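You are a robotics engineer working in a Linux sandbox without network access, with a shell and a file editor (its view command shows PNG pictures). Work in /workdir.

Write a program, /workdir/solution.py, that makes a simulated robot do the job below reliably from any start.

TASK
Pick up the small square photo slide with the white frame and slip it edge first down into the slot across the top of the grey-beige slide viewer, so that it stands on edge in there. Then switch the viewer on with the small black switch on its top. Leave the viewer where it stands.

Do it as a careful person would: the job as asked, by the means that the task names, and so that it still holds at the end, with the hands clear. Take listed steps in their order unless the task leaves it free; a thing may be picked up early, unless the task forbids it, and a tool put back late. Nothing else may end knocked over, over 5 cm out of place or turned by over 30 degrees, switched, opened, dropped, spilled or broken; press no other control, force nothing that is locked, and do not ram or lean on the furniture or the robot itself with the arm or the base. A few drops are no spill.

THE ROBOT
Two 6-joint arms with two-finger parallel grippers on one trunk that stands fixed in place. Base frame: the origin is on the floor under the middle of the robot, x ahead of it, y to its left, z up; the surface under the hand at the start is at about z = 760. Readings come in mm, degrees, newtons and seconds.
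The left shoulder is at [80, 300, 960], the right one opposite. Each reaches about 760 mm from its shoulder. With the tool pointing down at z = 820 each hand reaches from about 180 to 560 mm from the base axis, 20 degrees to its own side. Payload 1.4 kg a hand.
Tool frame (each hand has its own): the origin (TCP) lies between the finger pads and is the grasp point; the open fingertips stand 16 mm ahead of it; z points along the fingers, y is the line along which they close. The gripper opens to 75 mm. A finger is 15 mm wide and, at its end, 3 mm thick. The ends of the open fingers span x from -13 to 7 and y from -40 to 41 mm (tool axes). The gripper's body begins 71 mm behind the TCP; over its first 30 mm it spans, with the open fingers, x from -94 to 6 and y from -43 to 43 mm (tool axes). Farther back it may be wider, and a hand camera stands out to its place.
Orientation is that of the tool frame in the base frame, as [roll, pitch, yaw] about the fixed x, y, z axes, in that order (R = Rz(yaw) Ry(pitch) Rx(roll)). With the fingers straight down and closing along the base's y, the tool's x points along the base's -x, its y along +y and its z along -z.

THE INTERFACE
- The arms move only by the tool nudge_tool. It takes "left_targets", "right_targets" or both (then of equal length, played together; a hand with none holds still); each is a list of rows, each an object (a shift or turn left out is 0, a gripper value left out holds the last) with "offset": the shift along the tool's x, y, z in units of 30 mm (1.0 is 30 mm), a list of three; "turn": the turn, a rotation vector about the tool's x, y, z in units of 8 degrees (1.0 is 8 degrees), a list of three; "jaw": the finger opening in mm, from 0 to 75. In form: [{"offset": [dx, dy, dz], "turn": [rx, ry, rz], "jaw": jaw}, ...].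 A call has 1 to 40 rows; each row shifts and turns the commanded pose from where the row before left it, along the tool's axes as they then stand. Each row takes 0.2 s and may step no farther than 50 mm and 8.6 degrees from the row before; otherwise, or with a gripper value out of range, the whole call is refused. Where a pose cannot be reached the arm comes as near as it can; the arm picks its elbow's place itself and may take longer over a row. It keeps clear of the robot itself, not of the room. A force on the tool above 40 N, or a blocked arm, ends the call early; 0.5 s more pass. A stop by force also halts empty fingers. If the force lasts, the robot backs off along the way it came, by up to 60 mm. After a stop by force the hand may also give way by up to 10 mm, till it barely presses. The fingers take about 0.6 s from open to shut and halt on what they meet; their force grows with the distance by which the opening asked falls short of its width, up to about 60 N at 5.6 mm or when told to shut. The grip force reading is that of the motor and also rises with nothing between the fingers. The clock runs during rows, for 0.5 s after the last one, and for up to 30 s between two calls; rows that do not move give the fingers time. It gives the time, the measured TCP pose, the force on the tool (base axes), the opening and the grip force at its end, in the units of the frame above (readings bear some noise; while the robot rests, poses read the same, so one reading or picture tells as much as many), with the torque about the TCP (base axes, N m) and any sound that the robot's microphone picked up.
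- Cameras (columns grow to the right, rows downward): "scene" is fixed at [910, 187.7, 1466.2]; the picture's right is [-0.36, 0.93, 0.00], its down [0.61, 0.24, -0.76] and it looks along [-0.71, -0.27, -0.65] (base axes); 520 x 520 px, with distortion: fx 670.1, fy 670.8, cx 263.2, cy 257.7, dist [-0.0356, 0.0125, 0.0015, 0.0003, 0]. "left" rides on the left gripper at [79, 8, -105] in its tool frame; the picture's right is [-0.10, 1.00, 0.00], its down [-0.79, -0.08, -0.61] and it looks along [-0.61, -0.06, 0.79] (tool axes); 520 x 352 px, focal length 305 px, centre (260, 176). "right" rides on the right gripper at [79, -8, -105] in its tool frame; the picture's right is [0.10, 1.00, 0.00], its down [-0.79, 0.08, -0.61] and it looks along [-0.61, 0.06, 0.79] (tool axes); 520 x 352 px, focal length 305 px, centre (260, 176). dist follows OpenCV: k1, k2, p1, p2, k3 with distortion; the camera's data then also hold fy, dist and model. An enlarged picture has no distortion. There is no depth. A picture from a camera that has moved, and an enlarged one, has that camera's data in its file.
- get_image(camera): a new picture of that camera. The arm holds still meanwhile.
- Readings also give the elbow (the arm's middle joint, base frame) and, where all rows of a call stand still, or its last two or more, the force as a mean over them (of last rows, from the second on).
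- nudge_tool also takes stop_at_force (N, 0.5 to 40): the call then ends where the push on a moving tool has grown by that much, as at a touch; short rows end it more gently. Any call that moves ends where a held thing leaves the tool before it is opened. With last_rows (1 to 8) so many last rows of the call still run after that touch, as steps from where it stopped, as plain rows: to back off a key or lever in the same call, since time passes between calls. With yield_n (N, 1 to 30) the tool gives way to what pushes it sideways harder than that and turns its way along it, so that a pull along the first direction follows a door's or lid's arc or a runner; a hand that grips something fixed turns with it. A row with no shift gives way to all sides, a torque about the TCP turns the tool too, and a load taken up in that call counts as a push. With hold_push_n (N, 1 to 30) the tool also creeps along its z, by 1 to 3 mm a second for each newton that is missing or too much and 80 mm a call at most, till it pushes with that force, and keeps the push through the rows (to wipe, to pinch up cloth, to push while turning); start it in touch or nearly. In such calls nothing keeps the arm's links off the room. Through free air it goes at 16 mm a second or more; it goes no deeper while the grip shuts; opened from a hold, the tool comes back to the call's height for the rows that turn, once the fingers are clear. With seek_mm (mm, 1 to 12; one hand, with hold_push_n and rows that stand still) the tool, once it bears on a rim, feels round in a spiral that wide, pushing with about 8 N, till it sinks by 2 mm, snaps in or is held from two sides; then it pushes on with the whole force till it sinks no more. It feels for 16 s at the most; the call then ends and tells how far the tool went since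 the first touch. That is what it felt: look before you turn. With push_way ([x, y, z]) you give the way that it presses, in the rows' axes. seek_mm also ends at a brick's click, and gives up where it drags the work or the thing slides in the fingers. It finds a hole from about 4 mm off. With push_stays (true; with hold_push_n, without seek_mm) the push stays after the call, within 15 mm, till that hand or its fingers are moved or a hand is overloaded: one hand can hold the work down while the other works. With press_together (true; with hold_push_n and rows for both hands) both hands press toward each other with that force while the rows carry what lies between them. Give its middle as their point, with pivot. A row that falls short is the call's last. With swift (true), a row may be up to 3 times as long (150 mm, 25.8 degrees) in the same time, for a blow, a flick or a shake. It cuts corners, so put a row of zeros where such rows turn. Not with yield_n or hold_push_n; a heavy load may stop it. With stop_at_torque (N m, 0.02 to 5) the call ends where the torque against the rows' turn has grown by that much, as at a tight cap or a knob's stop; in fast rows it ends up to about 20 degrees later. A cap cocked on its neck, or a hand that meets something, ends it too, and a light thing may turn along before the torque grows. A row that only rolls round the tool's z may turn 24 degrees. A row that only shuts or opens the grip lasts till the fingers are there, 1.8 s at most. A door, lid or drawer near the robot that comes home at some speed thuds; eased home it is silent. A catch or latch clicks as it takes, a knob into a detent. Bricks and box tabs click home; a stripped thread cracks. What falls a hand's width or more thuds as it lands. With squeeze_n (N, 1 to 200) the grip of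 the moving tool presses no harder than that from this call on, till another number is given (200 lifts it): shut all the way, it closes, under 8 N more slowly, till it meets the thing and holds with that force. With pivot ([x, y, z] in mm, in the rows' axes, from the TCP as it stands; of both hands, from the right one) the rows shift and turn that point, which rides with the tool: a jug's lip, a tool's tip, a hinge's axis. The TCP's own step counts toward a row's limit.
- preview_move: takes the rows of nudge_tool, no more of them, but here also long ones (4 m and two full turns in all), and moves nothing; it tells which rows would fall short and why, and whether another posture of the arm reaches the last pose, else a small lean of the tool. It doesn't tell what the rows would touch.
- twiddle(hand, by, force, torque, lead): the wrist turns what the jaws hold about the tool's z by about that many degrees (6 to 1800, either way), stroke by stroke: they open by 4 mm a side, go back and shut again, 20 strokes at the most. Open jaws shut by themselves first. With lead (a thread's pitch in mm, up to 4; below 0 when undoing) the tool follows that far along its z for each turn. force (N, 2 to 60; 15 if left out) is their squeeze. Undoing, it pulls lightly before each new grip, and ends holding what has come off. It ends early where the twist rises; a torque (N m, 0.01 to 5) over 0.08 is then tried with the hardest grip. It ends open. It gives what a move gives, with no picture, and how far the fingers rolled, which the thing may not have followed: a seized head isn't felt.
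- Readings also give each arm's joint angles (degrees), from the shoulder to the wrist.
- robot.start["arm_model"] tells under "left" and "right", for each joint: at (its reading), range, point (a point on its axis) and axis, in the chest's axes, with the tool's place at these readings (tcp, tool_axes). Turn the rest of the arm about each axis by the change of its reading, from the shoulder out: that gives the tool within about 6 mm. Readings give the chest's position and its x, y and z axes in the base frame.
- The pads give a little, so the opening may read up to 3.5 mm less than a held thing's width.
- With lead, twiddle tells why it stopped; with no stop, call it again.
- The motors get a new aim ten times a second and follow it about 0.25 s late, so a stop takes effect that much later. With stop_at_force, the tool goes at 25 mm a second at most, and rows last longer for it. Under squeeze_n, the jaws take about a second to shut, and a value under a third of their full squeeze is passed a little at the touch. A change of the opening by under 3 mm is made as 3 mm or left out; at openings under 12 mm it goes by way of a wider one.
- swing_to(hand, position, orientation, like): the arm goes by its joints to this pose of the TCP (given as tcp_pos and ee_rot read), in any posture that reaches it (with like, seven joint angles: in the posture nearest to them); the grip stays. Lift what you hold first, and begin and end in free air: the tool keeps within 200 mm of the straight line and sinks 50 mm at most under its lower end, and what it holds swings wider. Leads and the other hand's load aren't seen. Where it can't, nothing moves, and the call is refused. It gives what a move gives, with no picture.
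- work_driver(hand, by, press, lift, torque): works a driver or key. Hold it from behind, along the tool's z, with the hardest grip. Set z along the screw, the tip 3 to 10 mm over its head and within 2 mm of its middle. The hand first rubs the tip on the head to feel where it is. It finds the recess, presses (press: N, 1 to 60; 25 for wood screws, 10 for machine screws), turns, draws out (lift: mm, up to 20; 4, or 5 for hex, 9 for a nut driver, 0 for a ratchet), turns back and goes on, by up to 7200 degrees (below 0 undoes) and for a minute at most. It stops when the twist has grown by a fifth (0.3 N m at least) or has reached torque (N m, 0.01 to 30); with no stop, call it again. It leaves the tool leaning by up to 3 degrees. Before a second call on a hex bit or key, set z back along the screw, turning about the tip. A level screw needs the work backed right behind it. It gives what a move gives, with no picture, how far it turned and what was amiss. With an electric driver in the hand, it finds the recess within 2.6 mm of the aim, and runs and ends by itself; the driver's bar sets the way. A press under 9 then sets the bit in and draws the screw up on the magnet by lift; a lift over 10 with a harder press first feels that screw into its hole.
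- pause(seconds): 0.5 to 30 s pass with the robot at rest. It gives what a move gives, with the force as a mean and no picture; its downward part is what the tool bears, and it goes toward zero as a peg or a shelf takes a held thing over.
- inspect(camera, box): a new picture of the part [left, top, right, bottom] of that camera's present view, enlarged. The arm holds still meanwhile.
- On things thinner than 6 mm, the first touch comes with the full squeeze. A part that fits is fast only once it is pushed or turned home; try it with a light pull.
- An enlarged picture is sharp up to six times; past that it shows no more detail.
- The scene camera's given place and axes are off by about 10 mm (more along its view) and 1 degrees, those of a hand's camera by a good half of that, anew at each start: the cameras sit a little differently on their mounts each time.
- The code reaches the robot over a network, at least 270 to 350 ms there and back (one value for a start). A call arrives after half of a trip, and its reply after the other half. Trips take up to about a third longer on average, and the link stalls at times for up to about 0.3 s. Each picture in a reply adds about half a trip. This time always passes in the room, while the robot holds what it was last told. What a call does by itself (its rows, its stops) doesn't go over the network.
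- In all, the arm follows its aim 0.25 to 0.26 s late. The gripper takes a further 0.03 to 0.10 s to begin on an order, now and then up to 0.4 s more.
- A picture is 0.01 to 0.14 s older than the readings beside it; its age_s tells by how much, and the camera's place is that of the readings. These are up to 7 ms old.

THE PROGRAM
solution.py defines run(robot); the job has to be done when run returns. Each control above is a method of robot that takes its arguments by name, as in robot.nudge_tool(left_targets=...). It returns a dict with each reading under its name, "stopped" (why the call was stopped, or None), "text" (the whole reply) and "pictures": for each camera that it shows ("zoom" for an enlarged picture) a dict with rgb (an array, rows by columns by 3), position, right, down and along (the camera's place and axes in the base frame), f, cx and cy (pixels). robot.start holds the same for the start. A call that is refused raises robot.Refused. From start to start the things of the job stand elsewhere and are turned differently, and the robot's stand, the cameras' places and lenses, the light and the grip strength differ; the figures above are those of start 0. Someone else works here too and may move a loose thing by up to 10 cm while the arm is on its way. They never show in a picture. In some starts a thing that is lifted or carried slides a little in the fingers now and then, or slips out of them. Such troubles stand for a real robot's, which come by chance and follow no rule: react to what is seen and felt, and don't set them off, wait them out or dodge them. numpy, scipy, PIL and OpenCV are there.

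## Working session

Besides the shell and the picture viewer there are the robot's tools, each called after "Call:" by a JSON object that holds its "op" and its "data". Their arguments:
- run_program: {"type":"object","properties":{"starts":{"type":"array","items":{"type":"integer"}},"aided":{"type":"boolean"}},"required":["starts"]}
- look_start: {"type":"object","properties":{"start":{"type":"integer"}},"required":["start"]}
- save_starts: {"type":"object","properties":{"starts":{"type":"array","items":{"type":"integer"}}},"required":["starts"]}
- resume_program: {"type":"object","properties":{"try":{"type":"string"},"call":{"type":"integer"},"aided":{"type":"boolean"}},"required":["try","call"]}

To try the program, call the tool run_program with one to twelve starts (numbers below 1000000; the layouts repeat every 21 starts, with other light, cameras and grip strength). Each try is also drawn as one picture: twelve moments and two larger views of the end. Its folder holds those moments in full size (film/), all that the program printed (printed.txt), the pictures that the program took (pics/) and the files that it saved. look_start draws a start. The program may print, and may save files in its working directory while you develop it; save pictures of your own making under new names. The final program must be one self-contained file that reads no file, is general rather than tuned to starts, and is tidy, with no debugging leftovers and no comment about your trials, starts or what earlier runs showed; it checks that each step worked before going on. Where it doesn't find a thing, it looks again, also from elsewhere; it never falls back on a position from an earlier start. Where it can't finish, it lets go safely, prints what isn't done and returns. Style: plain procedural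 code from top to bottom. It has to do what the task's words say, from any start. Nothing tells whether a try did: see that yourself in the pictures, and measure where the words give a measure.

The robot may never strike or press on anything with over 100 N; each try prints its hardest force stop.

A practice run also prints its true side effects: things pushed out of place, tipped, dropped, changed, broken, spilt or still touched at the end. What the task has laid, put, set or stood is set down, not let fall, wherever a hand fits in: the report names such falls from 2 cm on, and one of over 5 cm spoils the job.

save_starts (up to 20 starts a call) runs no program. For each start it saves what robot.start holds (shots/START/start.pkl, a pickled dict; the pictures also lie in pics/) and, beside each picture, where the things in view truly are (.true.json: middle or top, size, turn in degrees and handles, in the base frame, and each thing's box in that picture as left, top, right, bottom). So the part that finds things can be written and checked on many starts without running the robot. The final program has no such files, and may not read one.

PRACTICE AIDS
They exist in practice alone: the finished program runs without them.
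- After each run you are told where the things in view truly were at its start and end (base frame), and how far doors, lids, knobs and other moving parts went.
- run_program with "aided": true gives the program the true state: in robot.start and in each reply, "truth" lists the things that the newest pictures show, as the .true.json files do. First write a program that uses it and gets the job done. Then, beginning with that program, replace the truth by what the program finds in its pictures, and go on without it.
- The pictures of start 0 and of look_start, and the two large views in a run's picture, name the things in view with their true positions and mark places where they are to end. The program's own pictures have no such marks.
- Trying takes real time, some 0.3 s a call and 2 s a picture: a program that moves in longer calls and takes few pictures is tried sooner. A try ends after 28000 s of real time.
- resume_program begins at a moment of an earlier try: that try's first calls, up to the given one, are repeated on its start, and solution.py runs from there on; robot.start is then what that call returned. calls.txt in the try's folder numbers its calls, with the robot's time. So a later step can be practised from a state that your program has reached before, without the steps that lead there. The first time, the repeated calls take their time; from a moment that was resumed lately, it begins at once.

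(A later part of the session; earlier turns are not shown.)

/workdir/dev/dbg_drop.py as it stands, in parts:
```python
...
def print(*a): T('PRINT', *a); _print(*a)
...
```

View /workdir/pics/end_103_105.png

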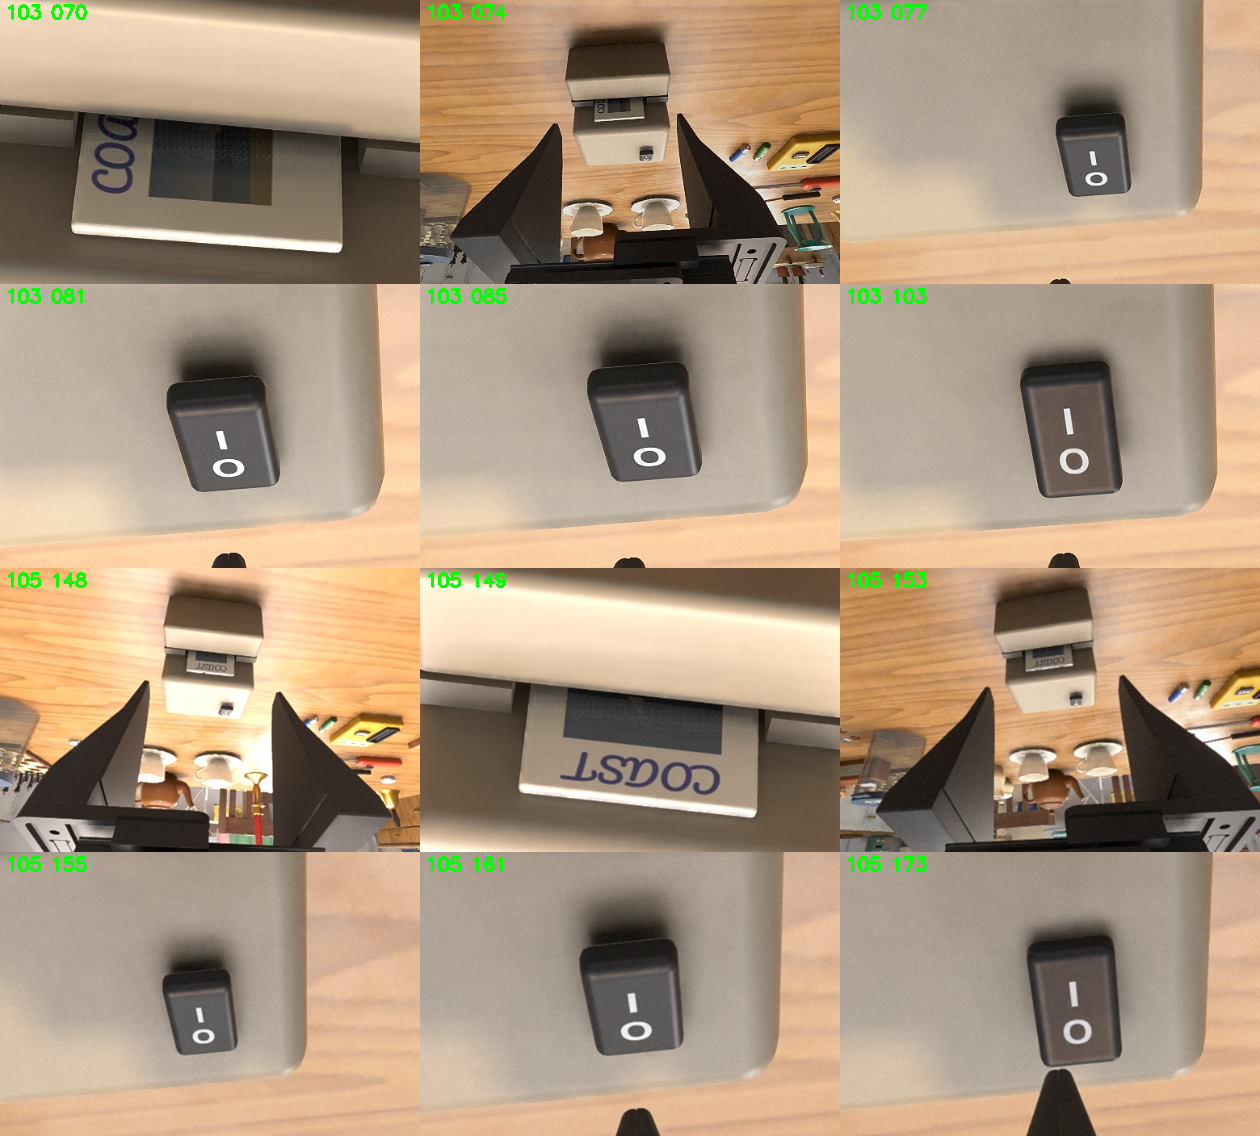

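Call:
{"op": "run_program", "data": {"starts": [111,112,113,114,115,116,117,118,119,120]}}

```text
start 111: the program ran to its end; ended at 117 s after 76 calls; force stops 0; side effects: none; picture: runs/032_start111/film.png
truly, at the start (base frame, mm): photo slide middle [378.0, -96.0, 761.0], turned 138.0 degrees; slide viewer slot top [471.0, 70.0, 782.0], turned 90.0 degrees; slide viewer switch middle [519.0, 95.0, 849.0], turned to -0.0 degrees (shut 0.0, open 24.0); slide viewer middle [493.0, 70.0, 802.0], turned 90.0 degrees; battery tester button middle [670.0, 380.0, 784.0], slid to -0.0 (shut 0.0, open 2.0); rechargeable battery middle [680.0, 280.0, 767.0], turned -105.0 degrees; rechargeable battery middle [680.0, 320.0, 767.0], turned 90.0 degrees; battery tester middle [690.0, 400.0, 773.0], turned -90.0 degrees; counting money jar middle [755.0, -320.0, 830.0], turned -90.0 degrees; music box middle [680.0, -630.0, 795.0], turned -90.0 degrees
truly, at the end (base frame, mm): slide viewer slot top [471.0, 70.0, 782.0], turned 90.0 degrees; slide viewer switch middle [517.0, 95.0, 849.0], turned to 24.0 degrees (shut 0.0, open 24.0); tin of metal polish middle [460.0, -590.0, 771.0], turned -90.0 degrees; coin middle [640.0, -410.0, 761.0], turned -30.0 degrees; coin middle [635.0, -482.0, 761.0], turned -30.0 degrees; coin middle [645.0, -446.0, 761.0], turned -30.0 degrees; slide viewer middle [494.0, 70.0, 802.0], turned 90.0 degrees; battery tester button middle [670.0, 380.0, 784.0], slid to -0.0 (shut 0.0, open 2.0); coin middle [680.0, -410.0, 761.0], turned -30.0 degrees; rechargeable battery middle [680.0, 320.0, 767.0], turned 90.0 degrees; battery tester middle [690.0, 400.0, 773.0], turned -90.0 degrees; coin middle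 [679.0, -482.0, 761.0], turned -30.0 degrees; coin middle [688.0, -446.0, 761.0], turned -30.0 degrees; rechargeable battery middle [680.0, 280.0, 767.0], turned -105.0 degrees
truly, parts that move: slide viewer switch turns from 0 (shut) to 24 (open) degrees: -0 at the start, -0 to 24 on the way, 24 at the end; battery tester button slides from 0 (shut) to 2 (open) mm: -0 at the start, -0 to -0 on the way, -0 at the end
Done: the slide stands in the slot and the viewer is on.

start 112: the program ran to its end; ended at 171 s after 115 calls; force stops 0; side effects: none; picture: runs/032_start112/film.png
truly, at the start (base frame, mm): photo slide middle [525.0, -153.0, 761.0], turned -54.0 degrees; slide viewer slot top [521.0, 20.0, 782.0], turned 90.0 degrees; slide viewer switch middle [569.0, 45.0, 849.0], turned to -0.0 degrees (shut 0.0, open 24.0); slide viewer middle [543.0, 20.0, 802.0], turned 90.0 degrees; battery tester button middle [720.0, 330.0, 784.0], slid to -0.0 (shut 0.0, open 2.0); coin middle [690.0, -460.0, 761.0], turned -30.0 degrees; rechargeable battery middle [730.0, 270.0, 767.0], turned 90.0 degrees; rechargeable battery middle [730.0, 230.0, 767.0], turned -105.0 degrees; battery tester middle [740.0, 350.0, 773.0], turned -90.0 degrees; tin of metal polish middle [510.0, -640.0, 771.0], turned -90.0 degrees; coin middle [695.0, -496.0, 761.0], turned -30.0 degrees; coin middle [730.0, -460.0, 761.0], turned -30.0 degrees; coin middle [685.0, -532.0, 761.0], turned -30.0 degrees; money jar lid middle [799.0, -370.0, 898.0], turned to -0.0 degrees (shut 0.0, open 110.0); coin middle [738.0, -496.0, 761.0], turned -30.0 degrees; counting money jar middle [805.0, -370.0, 830.0], turned -90.0 degrees
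truly, at the end (base frame, mm): photo slide middle [523.0, 20.0, 807.0], turned 0.0 degrees; slide viewer slot top [521.0, 20.0, 782.0], turned 90.0 degrees; slide viewer switch middle [568.0, 45.0, 849.0], turned to 24.0 degrees (shut 0.0, open 24.0); tin of metal polish middle [510.0, -640.0, 771.0], turned -90.0 degrees; coin middle [690.0, -460.0, 761.0], turned -30.0 degrees; battery tester button middle [720.0, 330.0, 784.0], slid to -0.0 (shut 0.0, open 2.0); coin middle [695.0, -496.0, 761.0], turned -30.0 degrees; coin middle [685.0, -532.0, 761.0], turned -30.0 degrees
truly, parts that move: slide viewer switch turns from 0 (shut) to 24 (open) degrees: -0 at the start, -0 to 24 on the way, 24 at the end; battery tester button slides from 0 (shut) to 2 (open) mm: -0 at the start, -0 to -0 on the way, -0 at the end; money jar lid turns from 0 (shut) to 110 (open) degrees: -0 at the start, -0 to -0 on the way, -0 at the end; money jar zero button slides from 0 (shut) to 2 (open) mm: -0 at the start, -0 to -0 on the way, -0 at the end
Looking again: the slide is not where it was
Done: the slide stands in the slot and the viewer is on.

start 113: the program ran to its end; ended at 123 s after 86 calls; force stops 0; side effects: none; picture: runs/032_start113/film.png
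truly, at the start (base frame, mm): photo slide middle [328.0, -35.0, 761.0], turned -34.0 degrees; slide viewer switch middle [469.0, 45.0, 849.0], turned to -0.0 degrees (shut 0.0, open 24.0); battery tester button middle [620.0, 330.0, 784.0], slid to -0.0 (shut 0.0, open 2.0); rechargeable battery middle [630.0, 270.0, 767.0], turned 90.0 degrees; rechargeable battery middle [630.0, 230.0, 767.0], turned -105.0 degrees; battery tester middle [640.0, 350.0, 773.0], turned -90.0 degrees; coin middle [590.0, -460.0, 761.0], turned -30.0 degrees; slide viewer middle [443.0, 20.0, 802.0], turned 90.0 degrees; coin middle [595.0, -496.0, 761.0], turned -30.0 degrees; counting money jar middle [705.0, -370.0, 830.0], turned -90.0 degrees; coin middle [585.0, -532.0, 761.0], turned -30.0 degrees; coin middle [638.0, -496.0, 761.0], turned -30.0 degrees; coin middle [629.0, -532.0, 761.0], turned -30.0 degrees; coin middle [672.0, -532.0, 761.0], turned -30.0 degrees; lever nutcracker middle [650.0, 630.0, 794.0], turned -90.0 degrees
truly, at the end (base frame, mm): photo slide middle [423.0, 20.0, 807.0], turned 179.0 degrees; slide viewer switch middle [468.0, 45.0, 849.0], turned to 24.0 degrees (shut 0.0, open 24.0); tin of metal polish middle [410.0, -640.0, 771.0], turned -90.0 degrees; coin middle [590.0, -460.0, 761.0], turned -30.0 degrees; battery tester button middle [620.0, 330.0, 784.0], slid to -0.0 (shut 0.0, open 2.0); battery tester middle [640.0, 350.0, 773.0], turned -90.0 degrees; coin middle [630.0, -460.0, 761.0], turned -30.0 degrees; lantern crank middle [430.0, 710.0, 794.0], turned to 0.0 degrees (shut 0.0, open 360.0); rechargeable battery middle [630.0, 270.0, 767.0], turned 90.0 degrees; rechargeable battery middle [630.0, 230.0, 767.0], turned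 -105.0 degrees; slide viewer middle [444.0, 20.0, 802.0], turned 90.0 degrees; coin middle [671.0, -460.0, 761.0], turned -30.0 degrees; counting money jar middle [705.0, -370.0, 830.0], turned -90.0 degrees; lantern switch middle [381.0, 780.0, 809.0], turned to -0.0 degrees (shut 0.0, open 24.0); wind-up lantern middle [430.0, 780.0, 869.0], turned -90.0 degrees
truly, parts that move: slide viewer switch turns from 0 (shut) to 24 (open) degrees: -0 at the start, -0 to 24 on the way, 24 at the end; battery tester button slides from 0 (shut) to 2 (open) mm: -0 at the start, -0 to -0 on the way, -0 at the end; money jar lid turns from 0 (shut) to 110 (open) degrees: -0 at the start, -0 to -0 on the way, -0 at the end; lantern crank turns from 0 (shut) to 360 (open) degrees: 0 at the start, 0 to 0 on the way, 0 at the end; lantern switch turns from 0 (shut) to 24 (open) degrees: -0 at the start, -0 to -0 on the way, -0 at the end
Looking again: the slide is not where it was
Done: the slide stands in the slot and the viewer is on.

start 114: the program ran to its end; ended at 209 s after 141 calls; force stops 0; side effects: none; picture: runs/032_start114/film.png
truly, at the start (base frame, mm): photo slide middle [575.0, -154.0, 761.0], turned 59.0 degrees; slide viewer slot top [521.0, 20.0, 782.0], turned 90.0 degrees; slide viewer switch middle [569.0, 45.0, 849.0], turned to -0.0 degrees (shut 0.0, open 24.0); slide viewer middle [543.0, 20.0, 802.0], turned 90.0 degrees; battery tester button middle [720.0, 330.0, 784.0], slid to -0.0 (shut 0.0, open 2.0); coin middle [690.0, -460.0, 761.0], turned -30.0 degrees; rechargeable battery middle [730.0, 270.0, 767.0], turned 90.0 degrees; rechargeable battery middle [730.0, 230.0, 767.0], turned -105.0 degrees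; battery tester middle [740.0, 350.0, 773.0], turned -90.0 degrees; coin middle [695.0, -496.0, 761.0], turned -30.0 degrees; tin of metal polish middle [510.0, -640.0, 771.0], turned -90.0 degrees; coin middle [730.0, -460.0, 761.0], turned -30.0 degrees; coin middle [685.0, -532.0, 761.0], turned -30.0 degrees; money jar lid middle [799.0, -370.0, 898.0], turned to -0.0 degrees (shut 0.0, open 110.0); coin middle [738.0, -496.0, 761.0], turned -30.0 degrees; counting money jar middle [805.0, -370.0, 830.0], turned -90.0 degrees
truly, at the end (base frame, mm): photo slide middle [520.0, 20.0, 807.0], turned -91.0 degrees; slide viewer slot top [521.0, 20.0, 782.0], turned 90.0 degrees; slide viewer switch middle [567.0, 45.0, 849.0], turned to 24.0 degrees (shut 0.0, open 24.0); tin of metal polish middle [510.0, -640.0, 771.0], turned -90.0 degrees; lantern crank middle [530.0, 710.0, 794.0], turned to 0.0 degrees (shut 0.0, open 360.0); coin middle [690.0, -460.0, 761.0], turned -30.0 degrees; coin middle [695.0, -496.0, 761.0], turned -30.0 degrees; battery tester button middle [720.0, 330.0, 784.0], slid to -0.0 (shut 0.0, open 2.0); coin middle [685.0, -532.0, 761.0], turned -30.0 degrees
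truly, parts that move: slide viewer switch turns from 0 (shut) to 24 (open) degrees: -0 at the start, -0 to 24 on the way, 24 at the end; battery tester button slides from 0 (shut) to 2 (open) mm: -0 at the start, -0 to -0 on the way, -0 at the end; money jar lid turns from 0 (shut) to 110 (open) degrees: -0 at the start, -0 to -0 on the way, -0 at the end; lantern crank turns from 0 (shut) to 360 (open) degrees: 0 at the start, 0 to 0 on the way, 0 at the end; money jar zero button slides from 0 (shut) to 2 (open) mm: -0 at the start, -0 to -0 on the way, -0 at the end
Looking again: the slide is not where it was
Done: the slide stands in the slot and the viewer is on.

start 115: the program ran to its end; ended at 102 s after 71 calls; force stops 0; side effects: none; picture: runs/032_start115/film.png
truly, at the start (base frame, mm): photo slide middle [373.0, -151.0, 761.0], turned 86.0 degrees; slide viewer slot top [471.0, 20.0, 782.0], turned 90.0 degrees; slide viewer switch middle [519.0, 45.0, 849.0], turned to -0.0 degrees (shut 0.0, open 24.0); battery tester button middle [670.0, 330.0, 784.0], slid to -0.0 (shut 0.0, open 2.0); rechargeable battery middle [680.0, 270.0, 767.0], turned 90.0 degrees; slide viewer middle [493.0, 20.0, 802.0], turned 90.0 degrees; rechargeable battery middle [680.0, 230.0, 767.0], turned -105.0 degrees; coin middle [640.0, -460.0, 761.0], turned -30.0 degrees; battery tester middle [690.0, 350.0, 773.0], turned -90.0 degrees; coin middle [645.0, -496.0, 761.0], turned -30.0 degrees; coin middle [680.0, -460.0, 761.0], turned -30.0 degrees; coin middle [635.0, -532.0, 761.0], turned -30.0 degrees; money jar lid middle [749.0, -370.0, 898.0], turned to -0.0 degrees (shut 0.0, open 110.0); tin of metal polish middle [460.0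, -640.0, 771.0], turned -90.0 degrees; counting money jar middle [755.0, -370.0, 830.0], turned -90.0 degrees; coin middle [688.0, -496.0, 761.0], turned -30.0 degrees
truly, at the end (base frame, mm): photo slide middle [472.0, 19.0, 807.0], turned -179.0 degrees; slide viewer slot top [471.0, 20.0, 782.0], turned 90.0 degrees; slide viewer switch middle [517.0, 45.0, 849.0], turned to 24.0 degrees (shut 0.0, open 24.0); tin of metal polish middle [460.0, -640.0, 771.0], turned -90.0 degrees; coin middle [640.0, -460.0, 761.0], turned -30.0 degrees; battery tester button middle [670.0, 330.0, 784.0], slid to -0.0 (shut 0.0, open 2.0); coin middle [645.0, -496.0, 761.0], turned -30.0 degrees; coin middle [635.0, -532.0, 761.0], turned -30.0 degrees; battery tester middle [690.0, 350.0, 773.0], turned -90.0 degrees; coin middle [680.0, -460.0, 761.0], turned -30.0 degrees; rechargeable battery middle [680.0, 270.0, 767.0], turned 90.0 degrees; slide viewer middle [493.0, 20.0, 802.0], turned 90.0 degrees; coin middle [688.0, -496.0, 761.0], turned -30.0 degrees; rechargeable battery middle [680.0, 230.0, 767.0], turned -105.0 degrees; coin middle [679.0, -532.0, 761.0], turned -30.0 degrees; money jar lid middle [749.0, -370.0, 898.0], turned to -0.0 degrees (shut 0.0, open 110.0)
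truly, parts that move: slide viewer switch turns from 0 (shut) to 24 (open) degrees: -0 at the start, -0 to 24 on the way, 24 at the end; battery tester button slides from 0 (shut) to 2 (open) mm: -0 at the start, -0 to -0 on the way, -0 at the end; money jar lid turns from 0 (shut) to 110 (open) degrees: -0 at the start, -0 to -0 on the way, -0 at the end
Done: the slide stands in the slot and the viewer is on.

start 116: the program ran to its end; ended at 162 s after 111 calls; force stops 0; side effects: none; picture: runs/032_start116/film.png
truly, at the start (base frame, mm): photo slide middle [570.0, -67.0, 761.0], turned -106.0 degrees; slide viewer slot top [471.0, 70.0, 782.0], turned 90.0 degrees; slide viewer switch middle [519.0, 95.0, 849.0], turned to -0.0 degrees (shut 0.0, open 24.0); slide viewer middle [493.0, 70.0, 802.0], turned 90.0 degrees; coin middle [640.0, -410.0, 761.0], turned -30.0 degrees; battery tester button middle [670.0, 380.0, 784.0], slid to -0.0 (shut 0.0, open 2.0); rechargeable battery middle [680.0, 320.0, 767.0], turned 90.0 degrees; rechargeable battery middle [680.0, 280.0, 767.0], turned -105.0 degrees; coin middle [645.0, -446.0, 761.0], turned -30.0 degrees; coin middle [635.0, -482.0, 761.0], turned -30.0 degrees; battery tester middle [690.0, 400.0, 773.0], turned -90.0 degrees; coin middle [680.0, -410.0, 761.0], turned -30.0 degrees; coin middle [688.0, -446.0, 761.0], turned -30.0 degrees; money jar lid middle [749.0, -320.0, 898.0], turned to -0.0 degrees (shut 0.0, open 110.0); coin middle [679.0, -482.0, 761.0], turned -30.0 degrees; counting money jar middle [755.0, -320.0, 830.0], turned -90.0 degrees
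truly, at the end (base frame, mm): photo slide middle [472.0, 71.0, 807.0], turned 0.0 degrees; slide viewer slot top [471.0, 70.0, 782.0], turned 90.0 degrees; slide viewer switch middle [517.0, 95.0, 849.0], turned to 24.0 degrees (shut 0.0, open 24.0); tin of metal polish middle [460.0, -590.0, 771.0], turned -90.0 degrees; coin middle [640.0, -410.0, 761.0], turned -30.0 degrees; coin middle [635.0, -482.0, 761.0], turned -30.0 degrees; coin middle [645.0, -446.0, 761.0], turned -30.0 degrees; slide viewer middle [493.0, 70.0, 802.0], turned 90.0 degrees; battery tester button middle [670.0, 380.0, 784.0], slid to -0.0 (shut 0.0, open 2.0); rechargeable battery middle [680.0, 320.0, 767.0], turned 90.0 degrees; coin middle [680.0, -410.0, 761.0], turned -30.0 degrees; battery tester middle [690.0, 400.0, 773.0], turned -90.0 degrees; rechargeable battery middle [680.0, 280.0, 767.0], turned -105.0 degrees; coin middle [679.0, -482.0, 761.0], turned -30.0 degrees; coin middle [688.0, -446.0, 761.0], turned -30.0 degrees
truly, parts that move: slide viewer switch turns from 0 (shut) to 24 (open) degrees: -0 at the start, -0 to 24 on the way, 24 at the end; battery tester button slides from 0 (shut) to 2 (open) mm: -0 at the start, -0 to -0 on the way, -0 at the end; money jar lid turns from 0 (shut) to 110 (open) degrees: -0 at the start, -0 to -0 on the way, -0 at the end; money jar zero button slides from 0 (shut) to 2 (open) mm: -0 at the start, -0 to -0 on the way, -0 at the end
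Done: the slide stands in the slot and the viewer is on.

start 117: the program ran to its end; ended at 126 s after 88 calls; force stops 0; side effects: none; picture: runs/032_start117/film.png
truly, at the start (base frame, mm): photo slide middle [516.0, -213.0, 761.0], turned -83.0 degrees; slide viewer slot top [471.0, -30.0, 782.0], turned 90.0 degrees; slide viewer switch middle [519.0, -5.0, 849.0], turned to -0.0 degrees (shut 0.0, open 24.0); battery tester button middle [670.0, 280.0, 784.0], slid to -0.0 (shut 0.0, open 2.0); slide viewer middle [493.0, -30.0, 802.0], turned 90.0 degrees; battery tester middle [690.0, 300.0, 773.0], turned -90.0 degrees; rechargeable battery middle [680.0, 220.0, 767.0], turned 90.0 degrees; rechargeable battery middle [680.0, 180.0, 767.0], turned -105.0 degrees; coin middle [640.0, -510.0, 761.0], turned -30.0 degrees; coin middle [645.0, -546.0, 761.0], turned -30.0 degrees; money jar lid middle [749.0, -420.0, 898.0], turned to -0.0 degrees (shut 0.0, open 110.0); coin middle [680.0, -510.0, 761.0], turned -30.0 degrees; counting money jar middle [755.0, -420.0, 830.0], turned -90.0 degrees; coin middle [635.0, -582.0, 761.0], turned -30.0 degrees; coin middle [688.0, -546.0, 761.0], turned -30.0 degrees; coin middle [721.0, -510.0, 761.0], turned -30.0 degrees
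truly, at the end (base frame, mm): photo slide middle [472.0, -30.0, 807.0], turned 0.0 degrees; slide viewer slot top [471.0, -30.0, 782.0], turned 90.0 degrees; slide viewer switch middle [517.0, -5.0, 849.0], turned to 24.0 degrees (shut 0.0, open 24.0); tin of metal polish middle [460.0, -690.0, 771.0], turned -90.0 degrees; coin middle [640.0, -510.0, 761.0], turned -30.0 degrees; battery tester button middle [670.0, 280.0, 784.0], slid to -0.0 (shut 0.0, open 2.0); coin middle [645.0, -546.0, 761.0], turned -30.0 degrees; slide viewer middle [493.0, -30.0, 802.0], turned 90.0 degrees; coin middle [635.0, -582.0, 761.0], turned -30.0 degrees; battery tester middle [690.0, 300.0, 773.0], turned -90.0 degrees; coin middle [680.0, -510.0, 761.0], turned -30.0 degrees; rechargeable battery middle [680.0, 220.0, 767.0], turned 90.0 degrees
truly, parts that move: slide viewer switch turns from 0 (shut) to 24 (open) degrees: -0 at the start, -0 to 24 on the way, 24 at the end; battery tester button slides from 0 (shut) to 2 (open) mm: -0 at the start, -0 to -0 on the way, -0 at the end; money jar lid turns from 0 (shut) to 110 (open) degrees: -0 at the start, -0 to -0 on the way, -0 at the end
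Looking again: the slide is not where it was
Done: the slide stands in the slot and the viewer is on.

start 118: the program ran to its end; ended at 178 s after 129 calls; force stops 0; side effects: none; picture: runs/032_start118/film.png
truly, at the start (base frame, mm): photo slide middle [515.0, -133.0, 761.0], turned 155.0 degrees; slide viewer slot top [421.0, 20.0, 782.0], turned 90.0 degrees; slide viewer switch middle [469.0, 45.0, 849.0], turned to -0.0 degrees (shut 0.0, open 24.0); battery tester button middle [620.0, 330.0, 784.0], slid to -0.0 (shut 0.0, open 2.0); rechargeable battery middle [630.0, 270.0, 767.0], turned 90.0 degrees; rechargeable battery middle [630.0, 230.0, 767.0], turned -105.0 degrees; battery tester middle [640.0, 350.0, 773.0], turned -90.0 degrees; slide viewer middle [443.0, 20.0, 802.0], turned 90.0 degrees; coin middle [630.0, -460.0, 761.0], turned -30.0 degrees; money jar lid middle [699.0, -370.0, 898.0], turned to -0.0 degrees (shut 0.0, open 110.0); counting money jar middle [705.0, -370.0, 830.0], turned -90.0 degrees; coin middle [585.0, -532.0, 761.0], turned -30.0 degrees; coin middle [638.0, -496.0, 761.0], turned -30.0 degrees; coin middle [671.0, -460.0, 761.0], turned -30.0 degrees; money jar zero button middle [730.0, -370.0, 909.0], slid to -0.0 (shut 0.0, open 2.0); coin middle [629.0, -532.0, 761.0], turned -30.0 degrees
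truly, at the end (base frame, mm): photo slide middle [424.0, 23.0, 807.0], turned -91.0 degrees; slide viewer slot top [423.0, 21.0, 782.0], turned 89.0 degrees; slide viewer switch middle [470.0, 45.0, 849.0], turned to 24.0 degrees (shut 0.0, open 24.0); tin of metal polish middle [410.0, -640.0, 771.0], turned -90.0 degrees; coin middle [590.0, -460.0, 761.0], turned -30.0 degrees; battery tester button middle [620.0, 330.0, 784.0], slid to -0.0 (shut 0.0, open 2.0); coin middle [595.0, -496.0, 761.0], turned -30.0 degrees; coin middle [585.0, -532.0, 761.0], turned -30.0 degrees; battery tester middle [640.0, 350.0, 773.0], turned -90.0 degrees; coin middle [630.0, -460.0, 761.0], turned -30.0 degrees; rechargeable battery middle [630.0, 270.0, 767.0], turned 90.0 degrees; coin middle [638.0, -496.0, 761.0], turned -30.0 degrees; rechargeable battery middle [630.0, 230.0, 767.0], turned -105.0 degrees; coin middle [629.0, -532.0, 761.0], turned -30.0 degrees; money jar lid middle [699.0, -370.0, 898.0], turned to -0.0 degrees (shut 0.0, open 110.0); coin middle [671.0, -460.0, 761.0], turned -30.0 degrees
truly, parts that move: slide viewer switch turns from 0 (shut) to 24 (open) degrees: -0 at the start, -0 to 24 on the way, 24 at the end; battery tester button slides from 0 (shut) to 2 (open) mm: -0 at the start, -0 to -0 on the way, -0 at the end; money jar lid turns from 0 (shut) to 110 (open) degrees: -0 at the start, -0 to -0 on the way, -0 at the end; money jar zero button slides from 0 (shut) to 2 (open) mm: -0 at the start, -0 to -0 on the way, -0 at the end
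Done: the slide stands in the slot and the viewer is on.

start 119: the program ran to its end; ended at 113 s after 75 calls; force stops 0; side effects: none; picture: runs/032_start119/film.png
truly, at the start (base frame, mm): photo slide middle [382.0, -141.0, 761.0], turned -119.0 degrees; slide viewer slot top [421.0, 20.0, 782.0], turned 90.0 degrees; slide viewer switch middle [469.0, 45.0, 849.0], turned to -0.0 degrees (shut 0.0, open 24.0); battery tester button middle [620.0, 330.0, 784.0], slid to -0.0 (shut 0.0, open 2.0); rechargeable battery middle [630.0, 270.0, 767.0], turned 90.0 degrees; rechargeable battery middle [630.0, 230.0, 767.0], turned -105.0 degrees; battery tester middle [640.0, 350.0, 773.0], turned -90.0 degrees; slide viewer middle [443.0, 20.0, 802.0], turned 90.0 degrees; coin middle [595.0, -496.0, 761.0], turned -30.0 degrees; money jar lid middle [699.0, -370.0, 898.0], turned to -0.0 degrees (shut 0.0, open 110.0); counting money jar middle [705.0, -370.0, 830.0], turned -90.0 degrees; coin middle [585.0, -532.0, 761.0], turned -30.0 degrees; coin middle [671.0, -460.0, 761.0], turned -30.0 degrees; money jar zero button middle [730.0, -370.0, 909.0], slid to -0.0 (shut 0.0, open 2.0); tin of metal polish middle [410.0, -640.0, 771.0], turned -90.0 degrees; coin middle [680.0, -496.0, 761.0], turned -30.0 degrees
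truly, at the end (base frame, mm): photo slide middle [423.0, 23.0, 807.0], turned 90.0 degrees; slide viewer slot top [422.0, 20.0, 782.0], turned 90.0 degrees; slide viewer switch middle [468.0, 45.0, 849.0], turned to 24.0 degrees (shut 0.0, open 24.0); tin of metal polish middle [410.0, -640.0, 771.0], turned -90.0 degrees; coin middle [590.0, -460.0, 761.0], turned -30.0 degrees; battery tester button middle [620.0, 330.0, 784.0], slid to -0.0 (shut 0.0, open 2.0); coin middle [595.0, -496.0, 761.0], turned -30.0 degrees; coin middle [585.0, -532.0, 761.0], turned -30.0 degrees; battery tester middle [640.0, 350.0, 773.0], turned -90.0 degrees; coin middle [630.0, -460.0, 761.0], turned -30.0 degrees; rechargeable battery middle [630.0, 270.0, 767.0], turned 90.0 degrees; coin middle [638.0, -496.0, 761.0], turned -30.0 degrees; coin middle [629.0, -532.0, 761.0], turned -30.0 degrees; rechargeable battery middle [630.0, 230.0, 767.0], turned -105.0 degrees; money jar lid middle [699.0, -370.0, 898.0], turned to -0.0 degrees (shut 0.0, open 110.0); coin middle [671.0, -460.0, 761.0], turned -30.0 degrees
truly, parts that move: slide viewer switch turns from 0 (shut) to 24 (open) degrees: -0 at the start, -0 to 24 on the way, 24 at the end; battery tester button slides from 0 (shut) to 2 (open) mm: -0 at the start, -0 to -0 on the way, -0 at the end; money jar lid turns from 0 (shut) to 110 (open) degrees: -0 at the start, -0 to -0 on the way, -0 at the end; money jar zero button slides from 0 (shut) to 2 (open) mm: -0 at the start, -0 to -0 on the way, -0 at the end
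Done: the slide stands in the slot and the viewer is on.

start 120: the program ran to its end; ended at 169 s after 112 calls; force stops 0; side effects: none; picture: runs/032_start120/film.png
truly, at the start (base frame, mm): photo slide middle [467.0, -77.0, 761.0], turned -22.0 degrees; slide viewer slot top [521.0, 70.0, 782.0], turned 90.0 degrees; slide viewer switch middle [569.0, 95.0, 849.0], turned to -0.0 degrees (shut 0.0, open 24.0); slide viewer middle [543.0, 70.0, 802.0], turned 90.0 degrees; tin of metal polish middle [510.0, -590.0, 771.0], turned -90.0 degrees; coin middle [690.0, -410.0, 761.0], turned -30.0 degrees; coin middle [695.0, -446.0, 761.0], turned -30.0 degrees; coin middle [685.0, -482.0, 761.0], turned -30.0 degrees; coin middle [730.0, -410.0, 761.0], turned -30.0 degrees; battery tester middle [740.0, 400.0, 773.0], turned -90.0 degrees; coin middle [738.0, -446.0, 761.0], turned -30.0 degrees; coin middle [729.0, -482.0, 761.0], turned -30.0 degrees; money jar lid middle [799.0, -320.0, 898.0], turned to -0.0 degrees (shut 0.0, open 110.0); coin middle [771.0, -410.0, 761.0], turned -30.0 degrees; counting money jar middle [805.0, -320.0, 830.0], turned -90.0 degrees; coin middle [780.0, -446.0, 761.0], turned -30.0 degrees
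truly, at the end (base frame, mm): photo slide middle [522.0, 69.0, 807.0], turned -90.0 degrees; slide viewer slot top [521.0, 70.0, 782.0], turned 90.0 degrees; slide viewer switch middle [567.0, 95.0, 849.0], turned to 24.0 degrees (shut 0.0, open 24.0); tin of metal polish middle [510.0, -590.0, 771.0], turned -90.0 degrees; slide viewer middle [543.0, 70.0, 802.0], turned 90.0 degrees; coin middle [690.0, -410.0, 761.0], turned -30.0 degrees; coin middle [685.0, -482.0, 761.0], turned -30.0 degrees; coin middle [695.0, -446.0, 761.0], turned -30.0 degrees
truly, parts that move: slide viewer switch turns from 0 (shut) to 24 (open) degrees: -0 at the start, -0 to 24 on the way, 24 at the end; money jar lid turns from 0 (shut) to 110 (open) degrees: -0 at the start, -0 to -0 on the way, -0 at the end; money jar zero button slides from 0 (shut) to 2 (open) mm: -0 at the start, -0 to -0 on the way, -0 at the end; battery tester button slides from 0 (shut) to 2 (open) mm: -0 at the start, -0 to -0 on the way, -0 at the end
Looking again: the slide is not where it was
Done: the slide stands in the slot and the viewer is on.
```

```bash
cd /workdir && python3 - <<'E'
import glob,cv2,numpy as np
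fs=sorted(glob.glob('runs/032_start111/pics/*_zoom.png'))[-8:]
ims=[]
for f in fs:
    im=cv2.resize(cv2.imread(f),(390,264)); cv2.putText(im,'111 '+f.split('/')[-1][:3],(5,18),0,0.6,(0,255,0),2); ims.append(im)
last=cv2.imread(sorted(glob.glob('runs/032_start111/film/*.png'))[-1])
ims.append(cv2.copyMakeBorder(cv2.resize(last,(264,264)),0,0,63,63,0))
cv2.imwrite('pics/end_111.png',np.vstack([np.hstack(ims[i:i+3]) for i in (0,3,6)]))
rows=[]
for s in (103,105,106,110,112,113,114,117,120):
    d=glob.glob(f'runs/03[12]_start{s}')[0]
    ims=[]
    for f in sorted(glob.glob(d+'/pics/*_zoom.png'))[4:11]:
        im=cv2.resize(cv2.imread(f),(230,156)); cv2.putText(im,f'{s} '+f.split('/')[-1][:3],(5,14),0,0.45,(0,255,0),1); ims.append(im)
    rows.append(np.hstack(ims))
cv2.imwrite('pics/moved.png',np.vstack(rows))
E
cmp solution.py runs/032_start120/solution.py && cmp solution.py runs/031_start100/solution.py && echo same file; cat runs/03[12]_start*/printed.txt | sort | uniq -c
```

```text
same file
     21 Done: the slide stands in the slot and the viewer is on.
      9 Looking again: the slide is not where it was
```

View /workdir/pics/end_111.png

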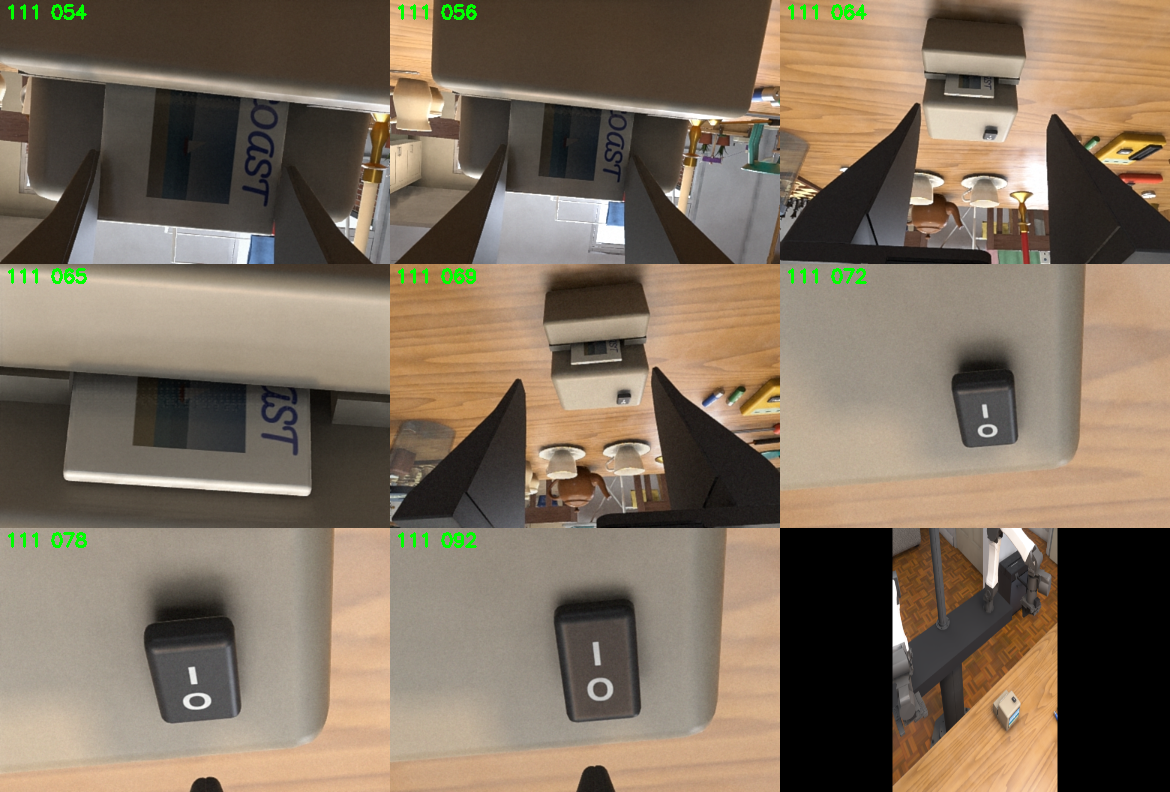

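View /workdir/pics/moved.png

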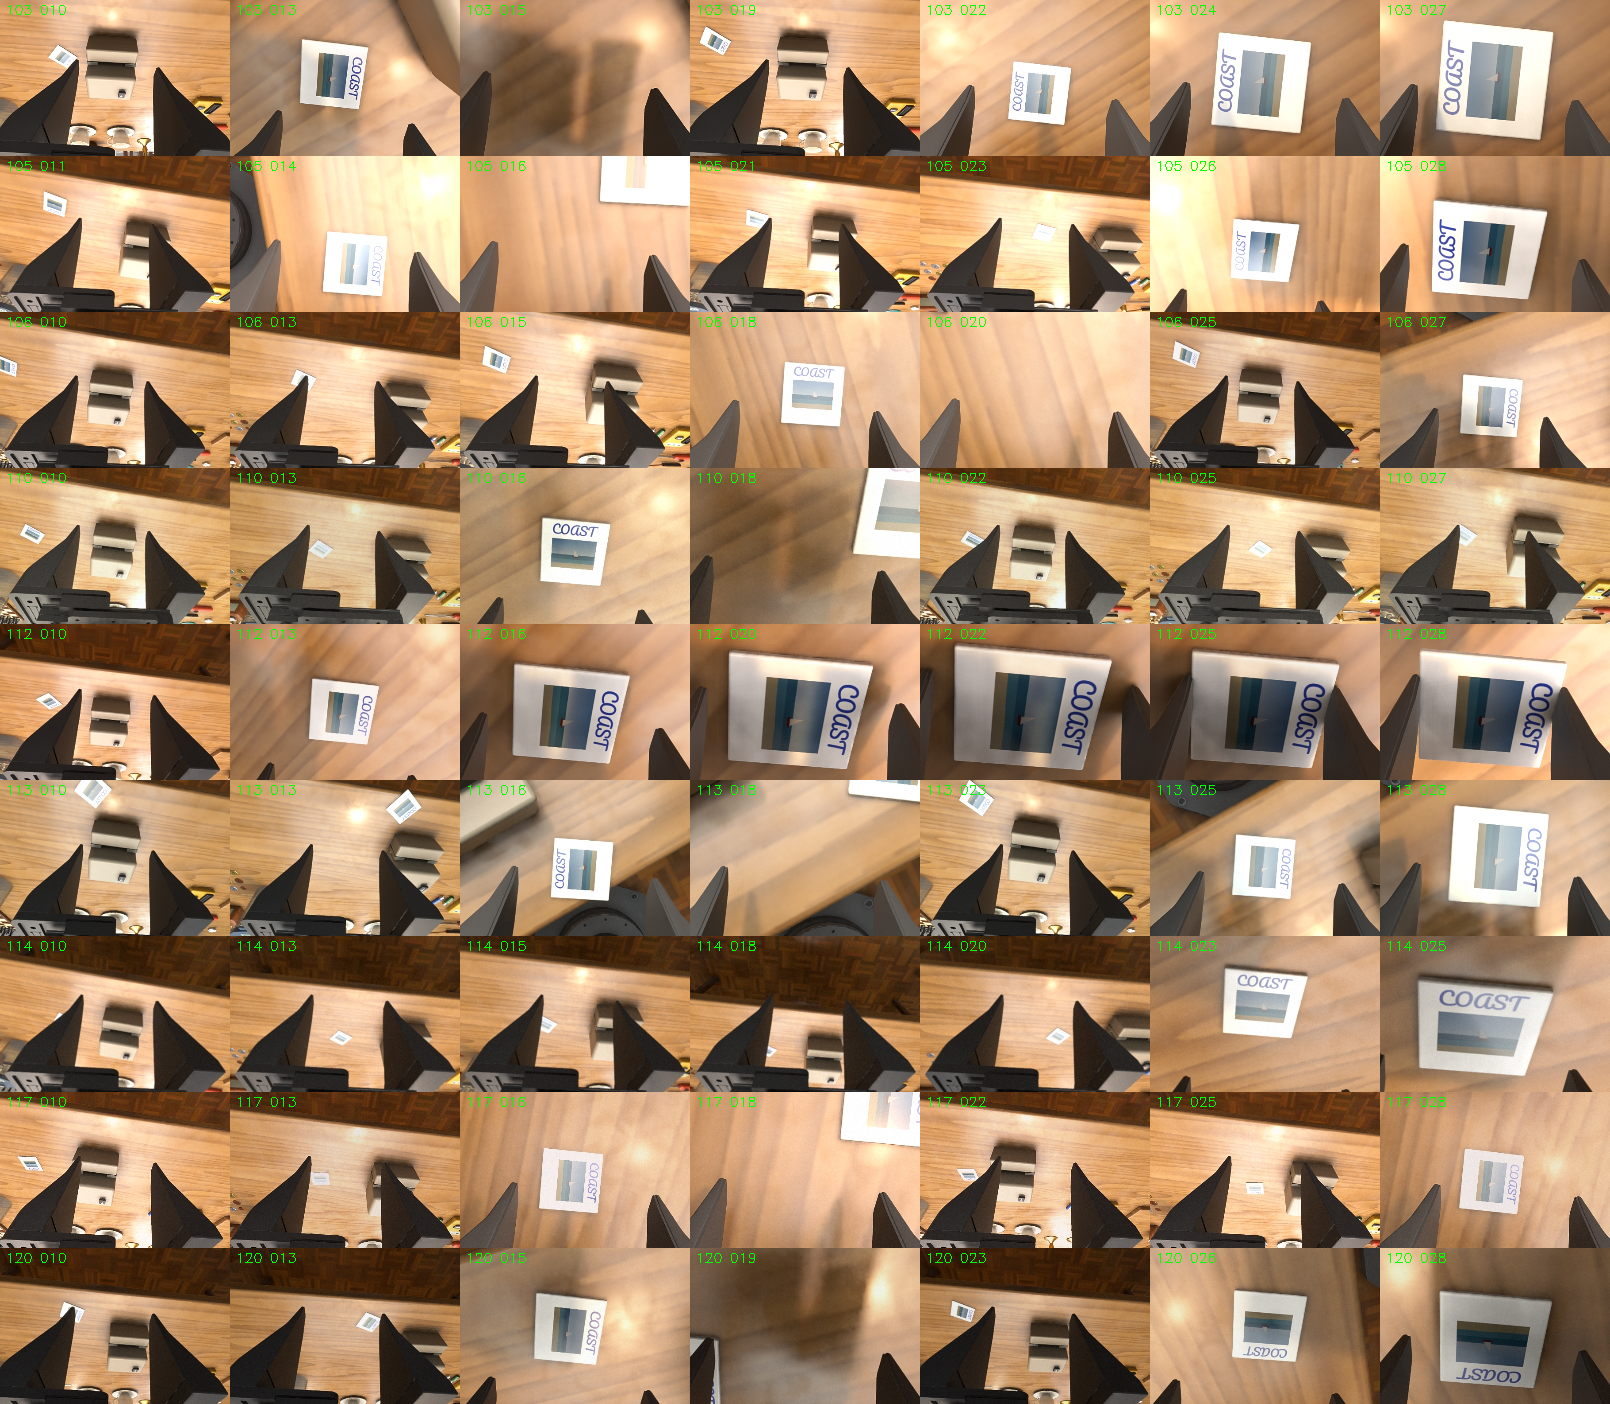

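```bash
cd /workdir && python3 - <<'E'
import glob,cv2,numpy as np
def sheet(s,a,b):
    d=glob.glob(f'runs/03[12]_start{s}')[0]
    fs=sorted(glob.glob(d+'/pics/*_zoom.png'))
    print(s,len(fs))
    ims=[]
    for f in fs[a:b]:
        im=cv2.resize(cv2.imread(f),(230,156)); cv2.putText(im,f'{s} '+f.split('/')[-1][:3],(5,14),0,0.45,(0,255,0),1); ims.append(im)
    while len(ims)%7: ims.append(np.zeros((156,230,3),np.uint8))
    return [np.hstack(ims[i:i+7]) for i in range(0,len(ims),7)]
cv2.imwrite('pics/moved2.png',np.vstack(sheet(112,10,24)+sheet(114,10,31)+sheet(105,-35,-7)))
E
```

```text
112 40
114 53
105 51
```

View /workdir/pics/moved2.png

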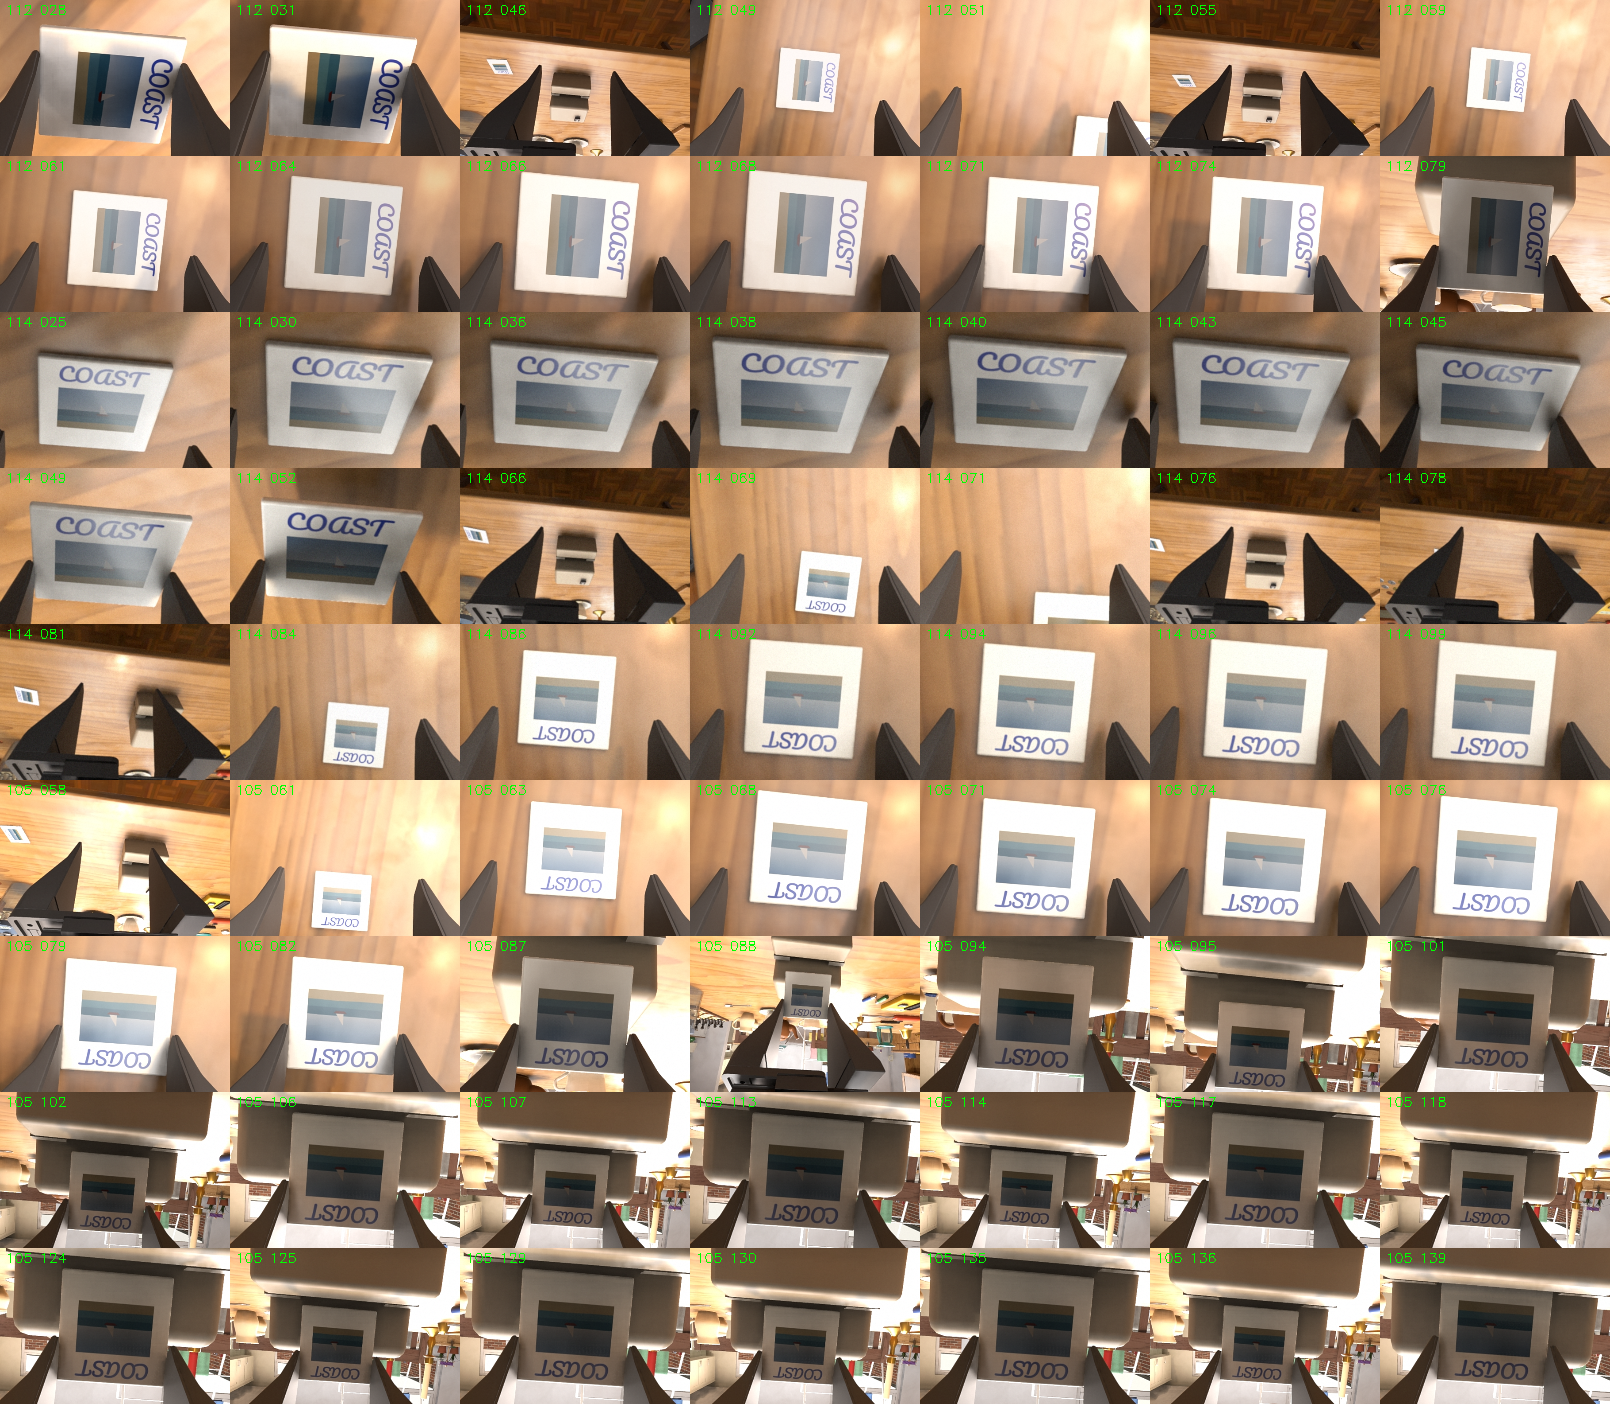

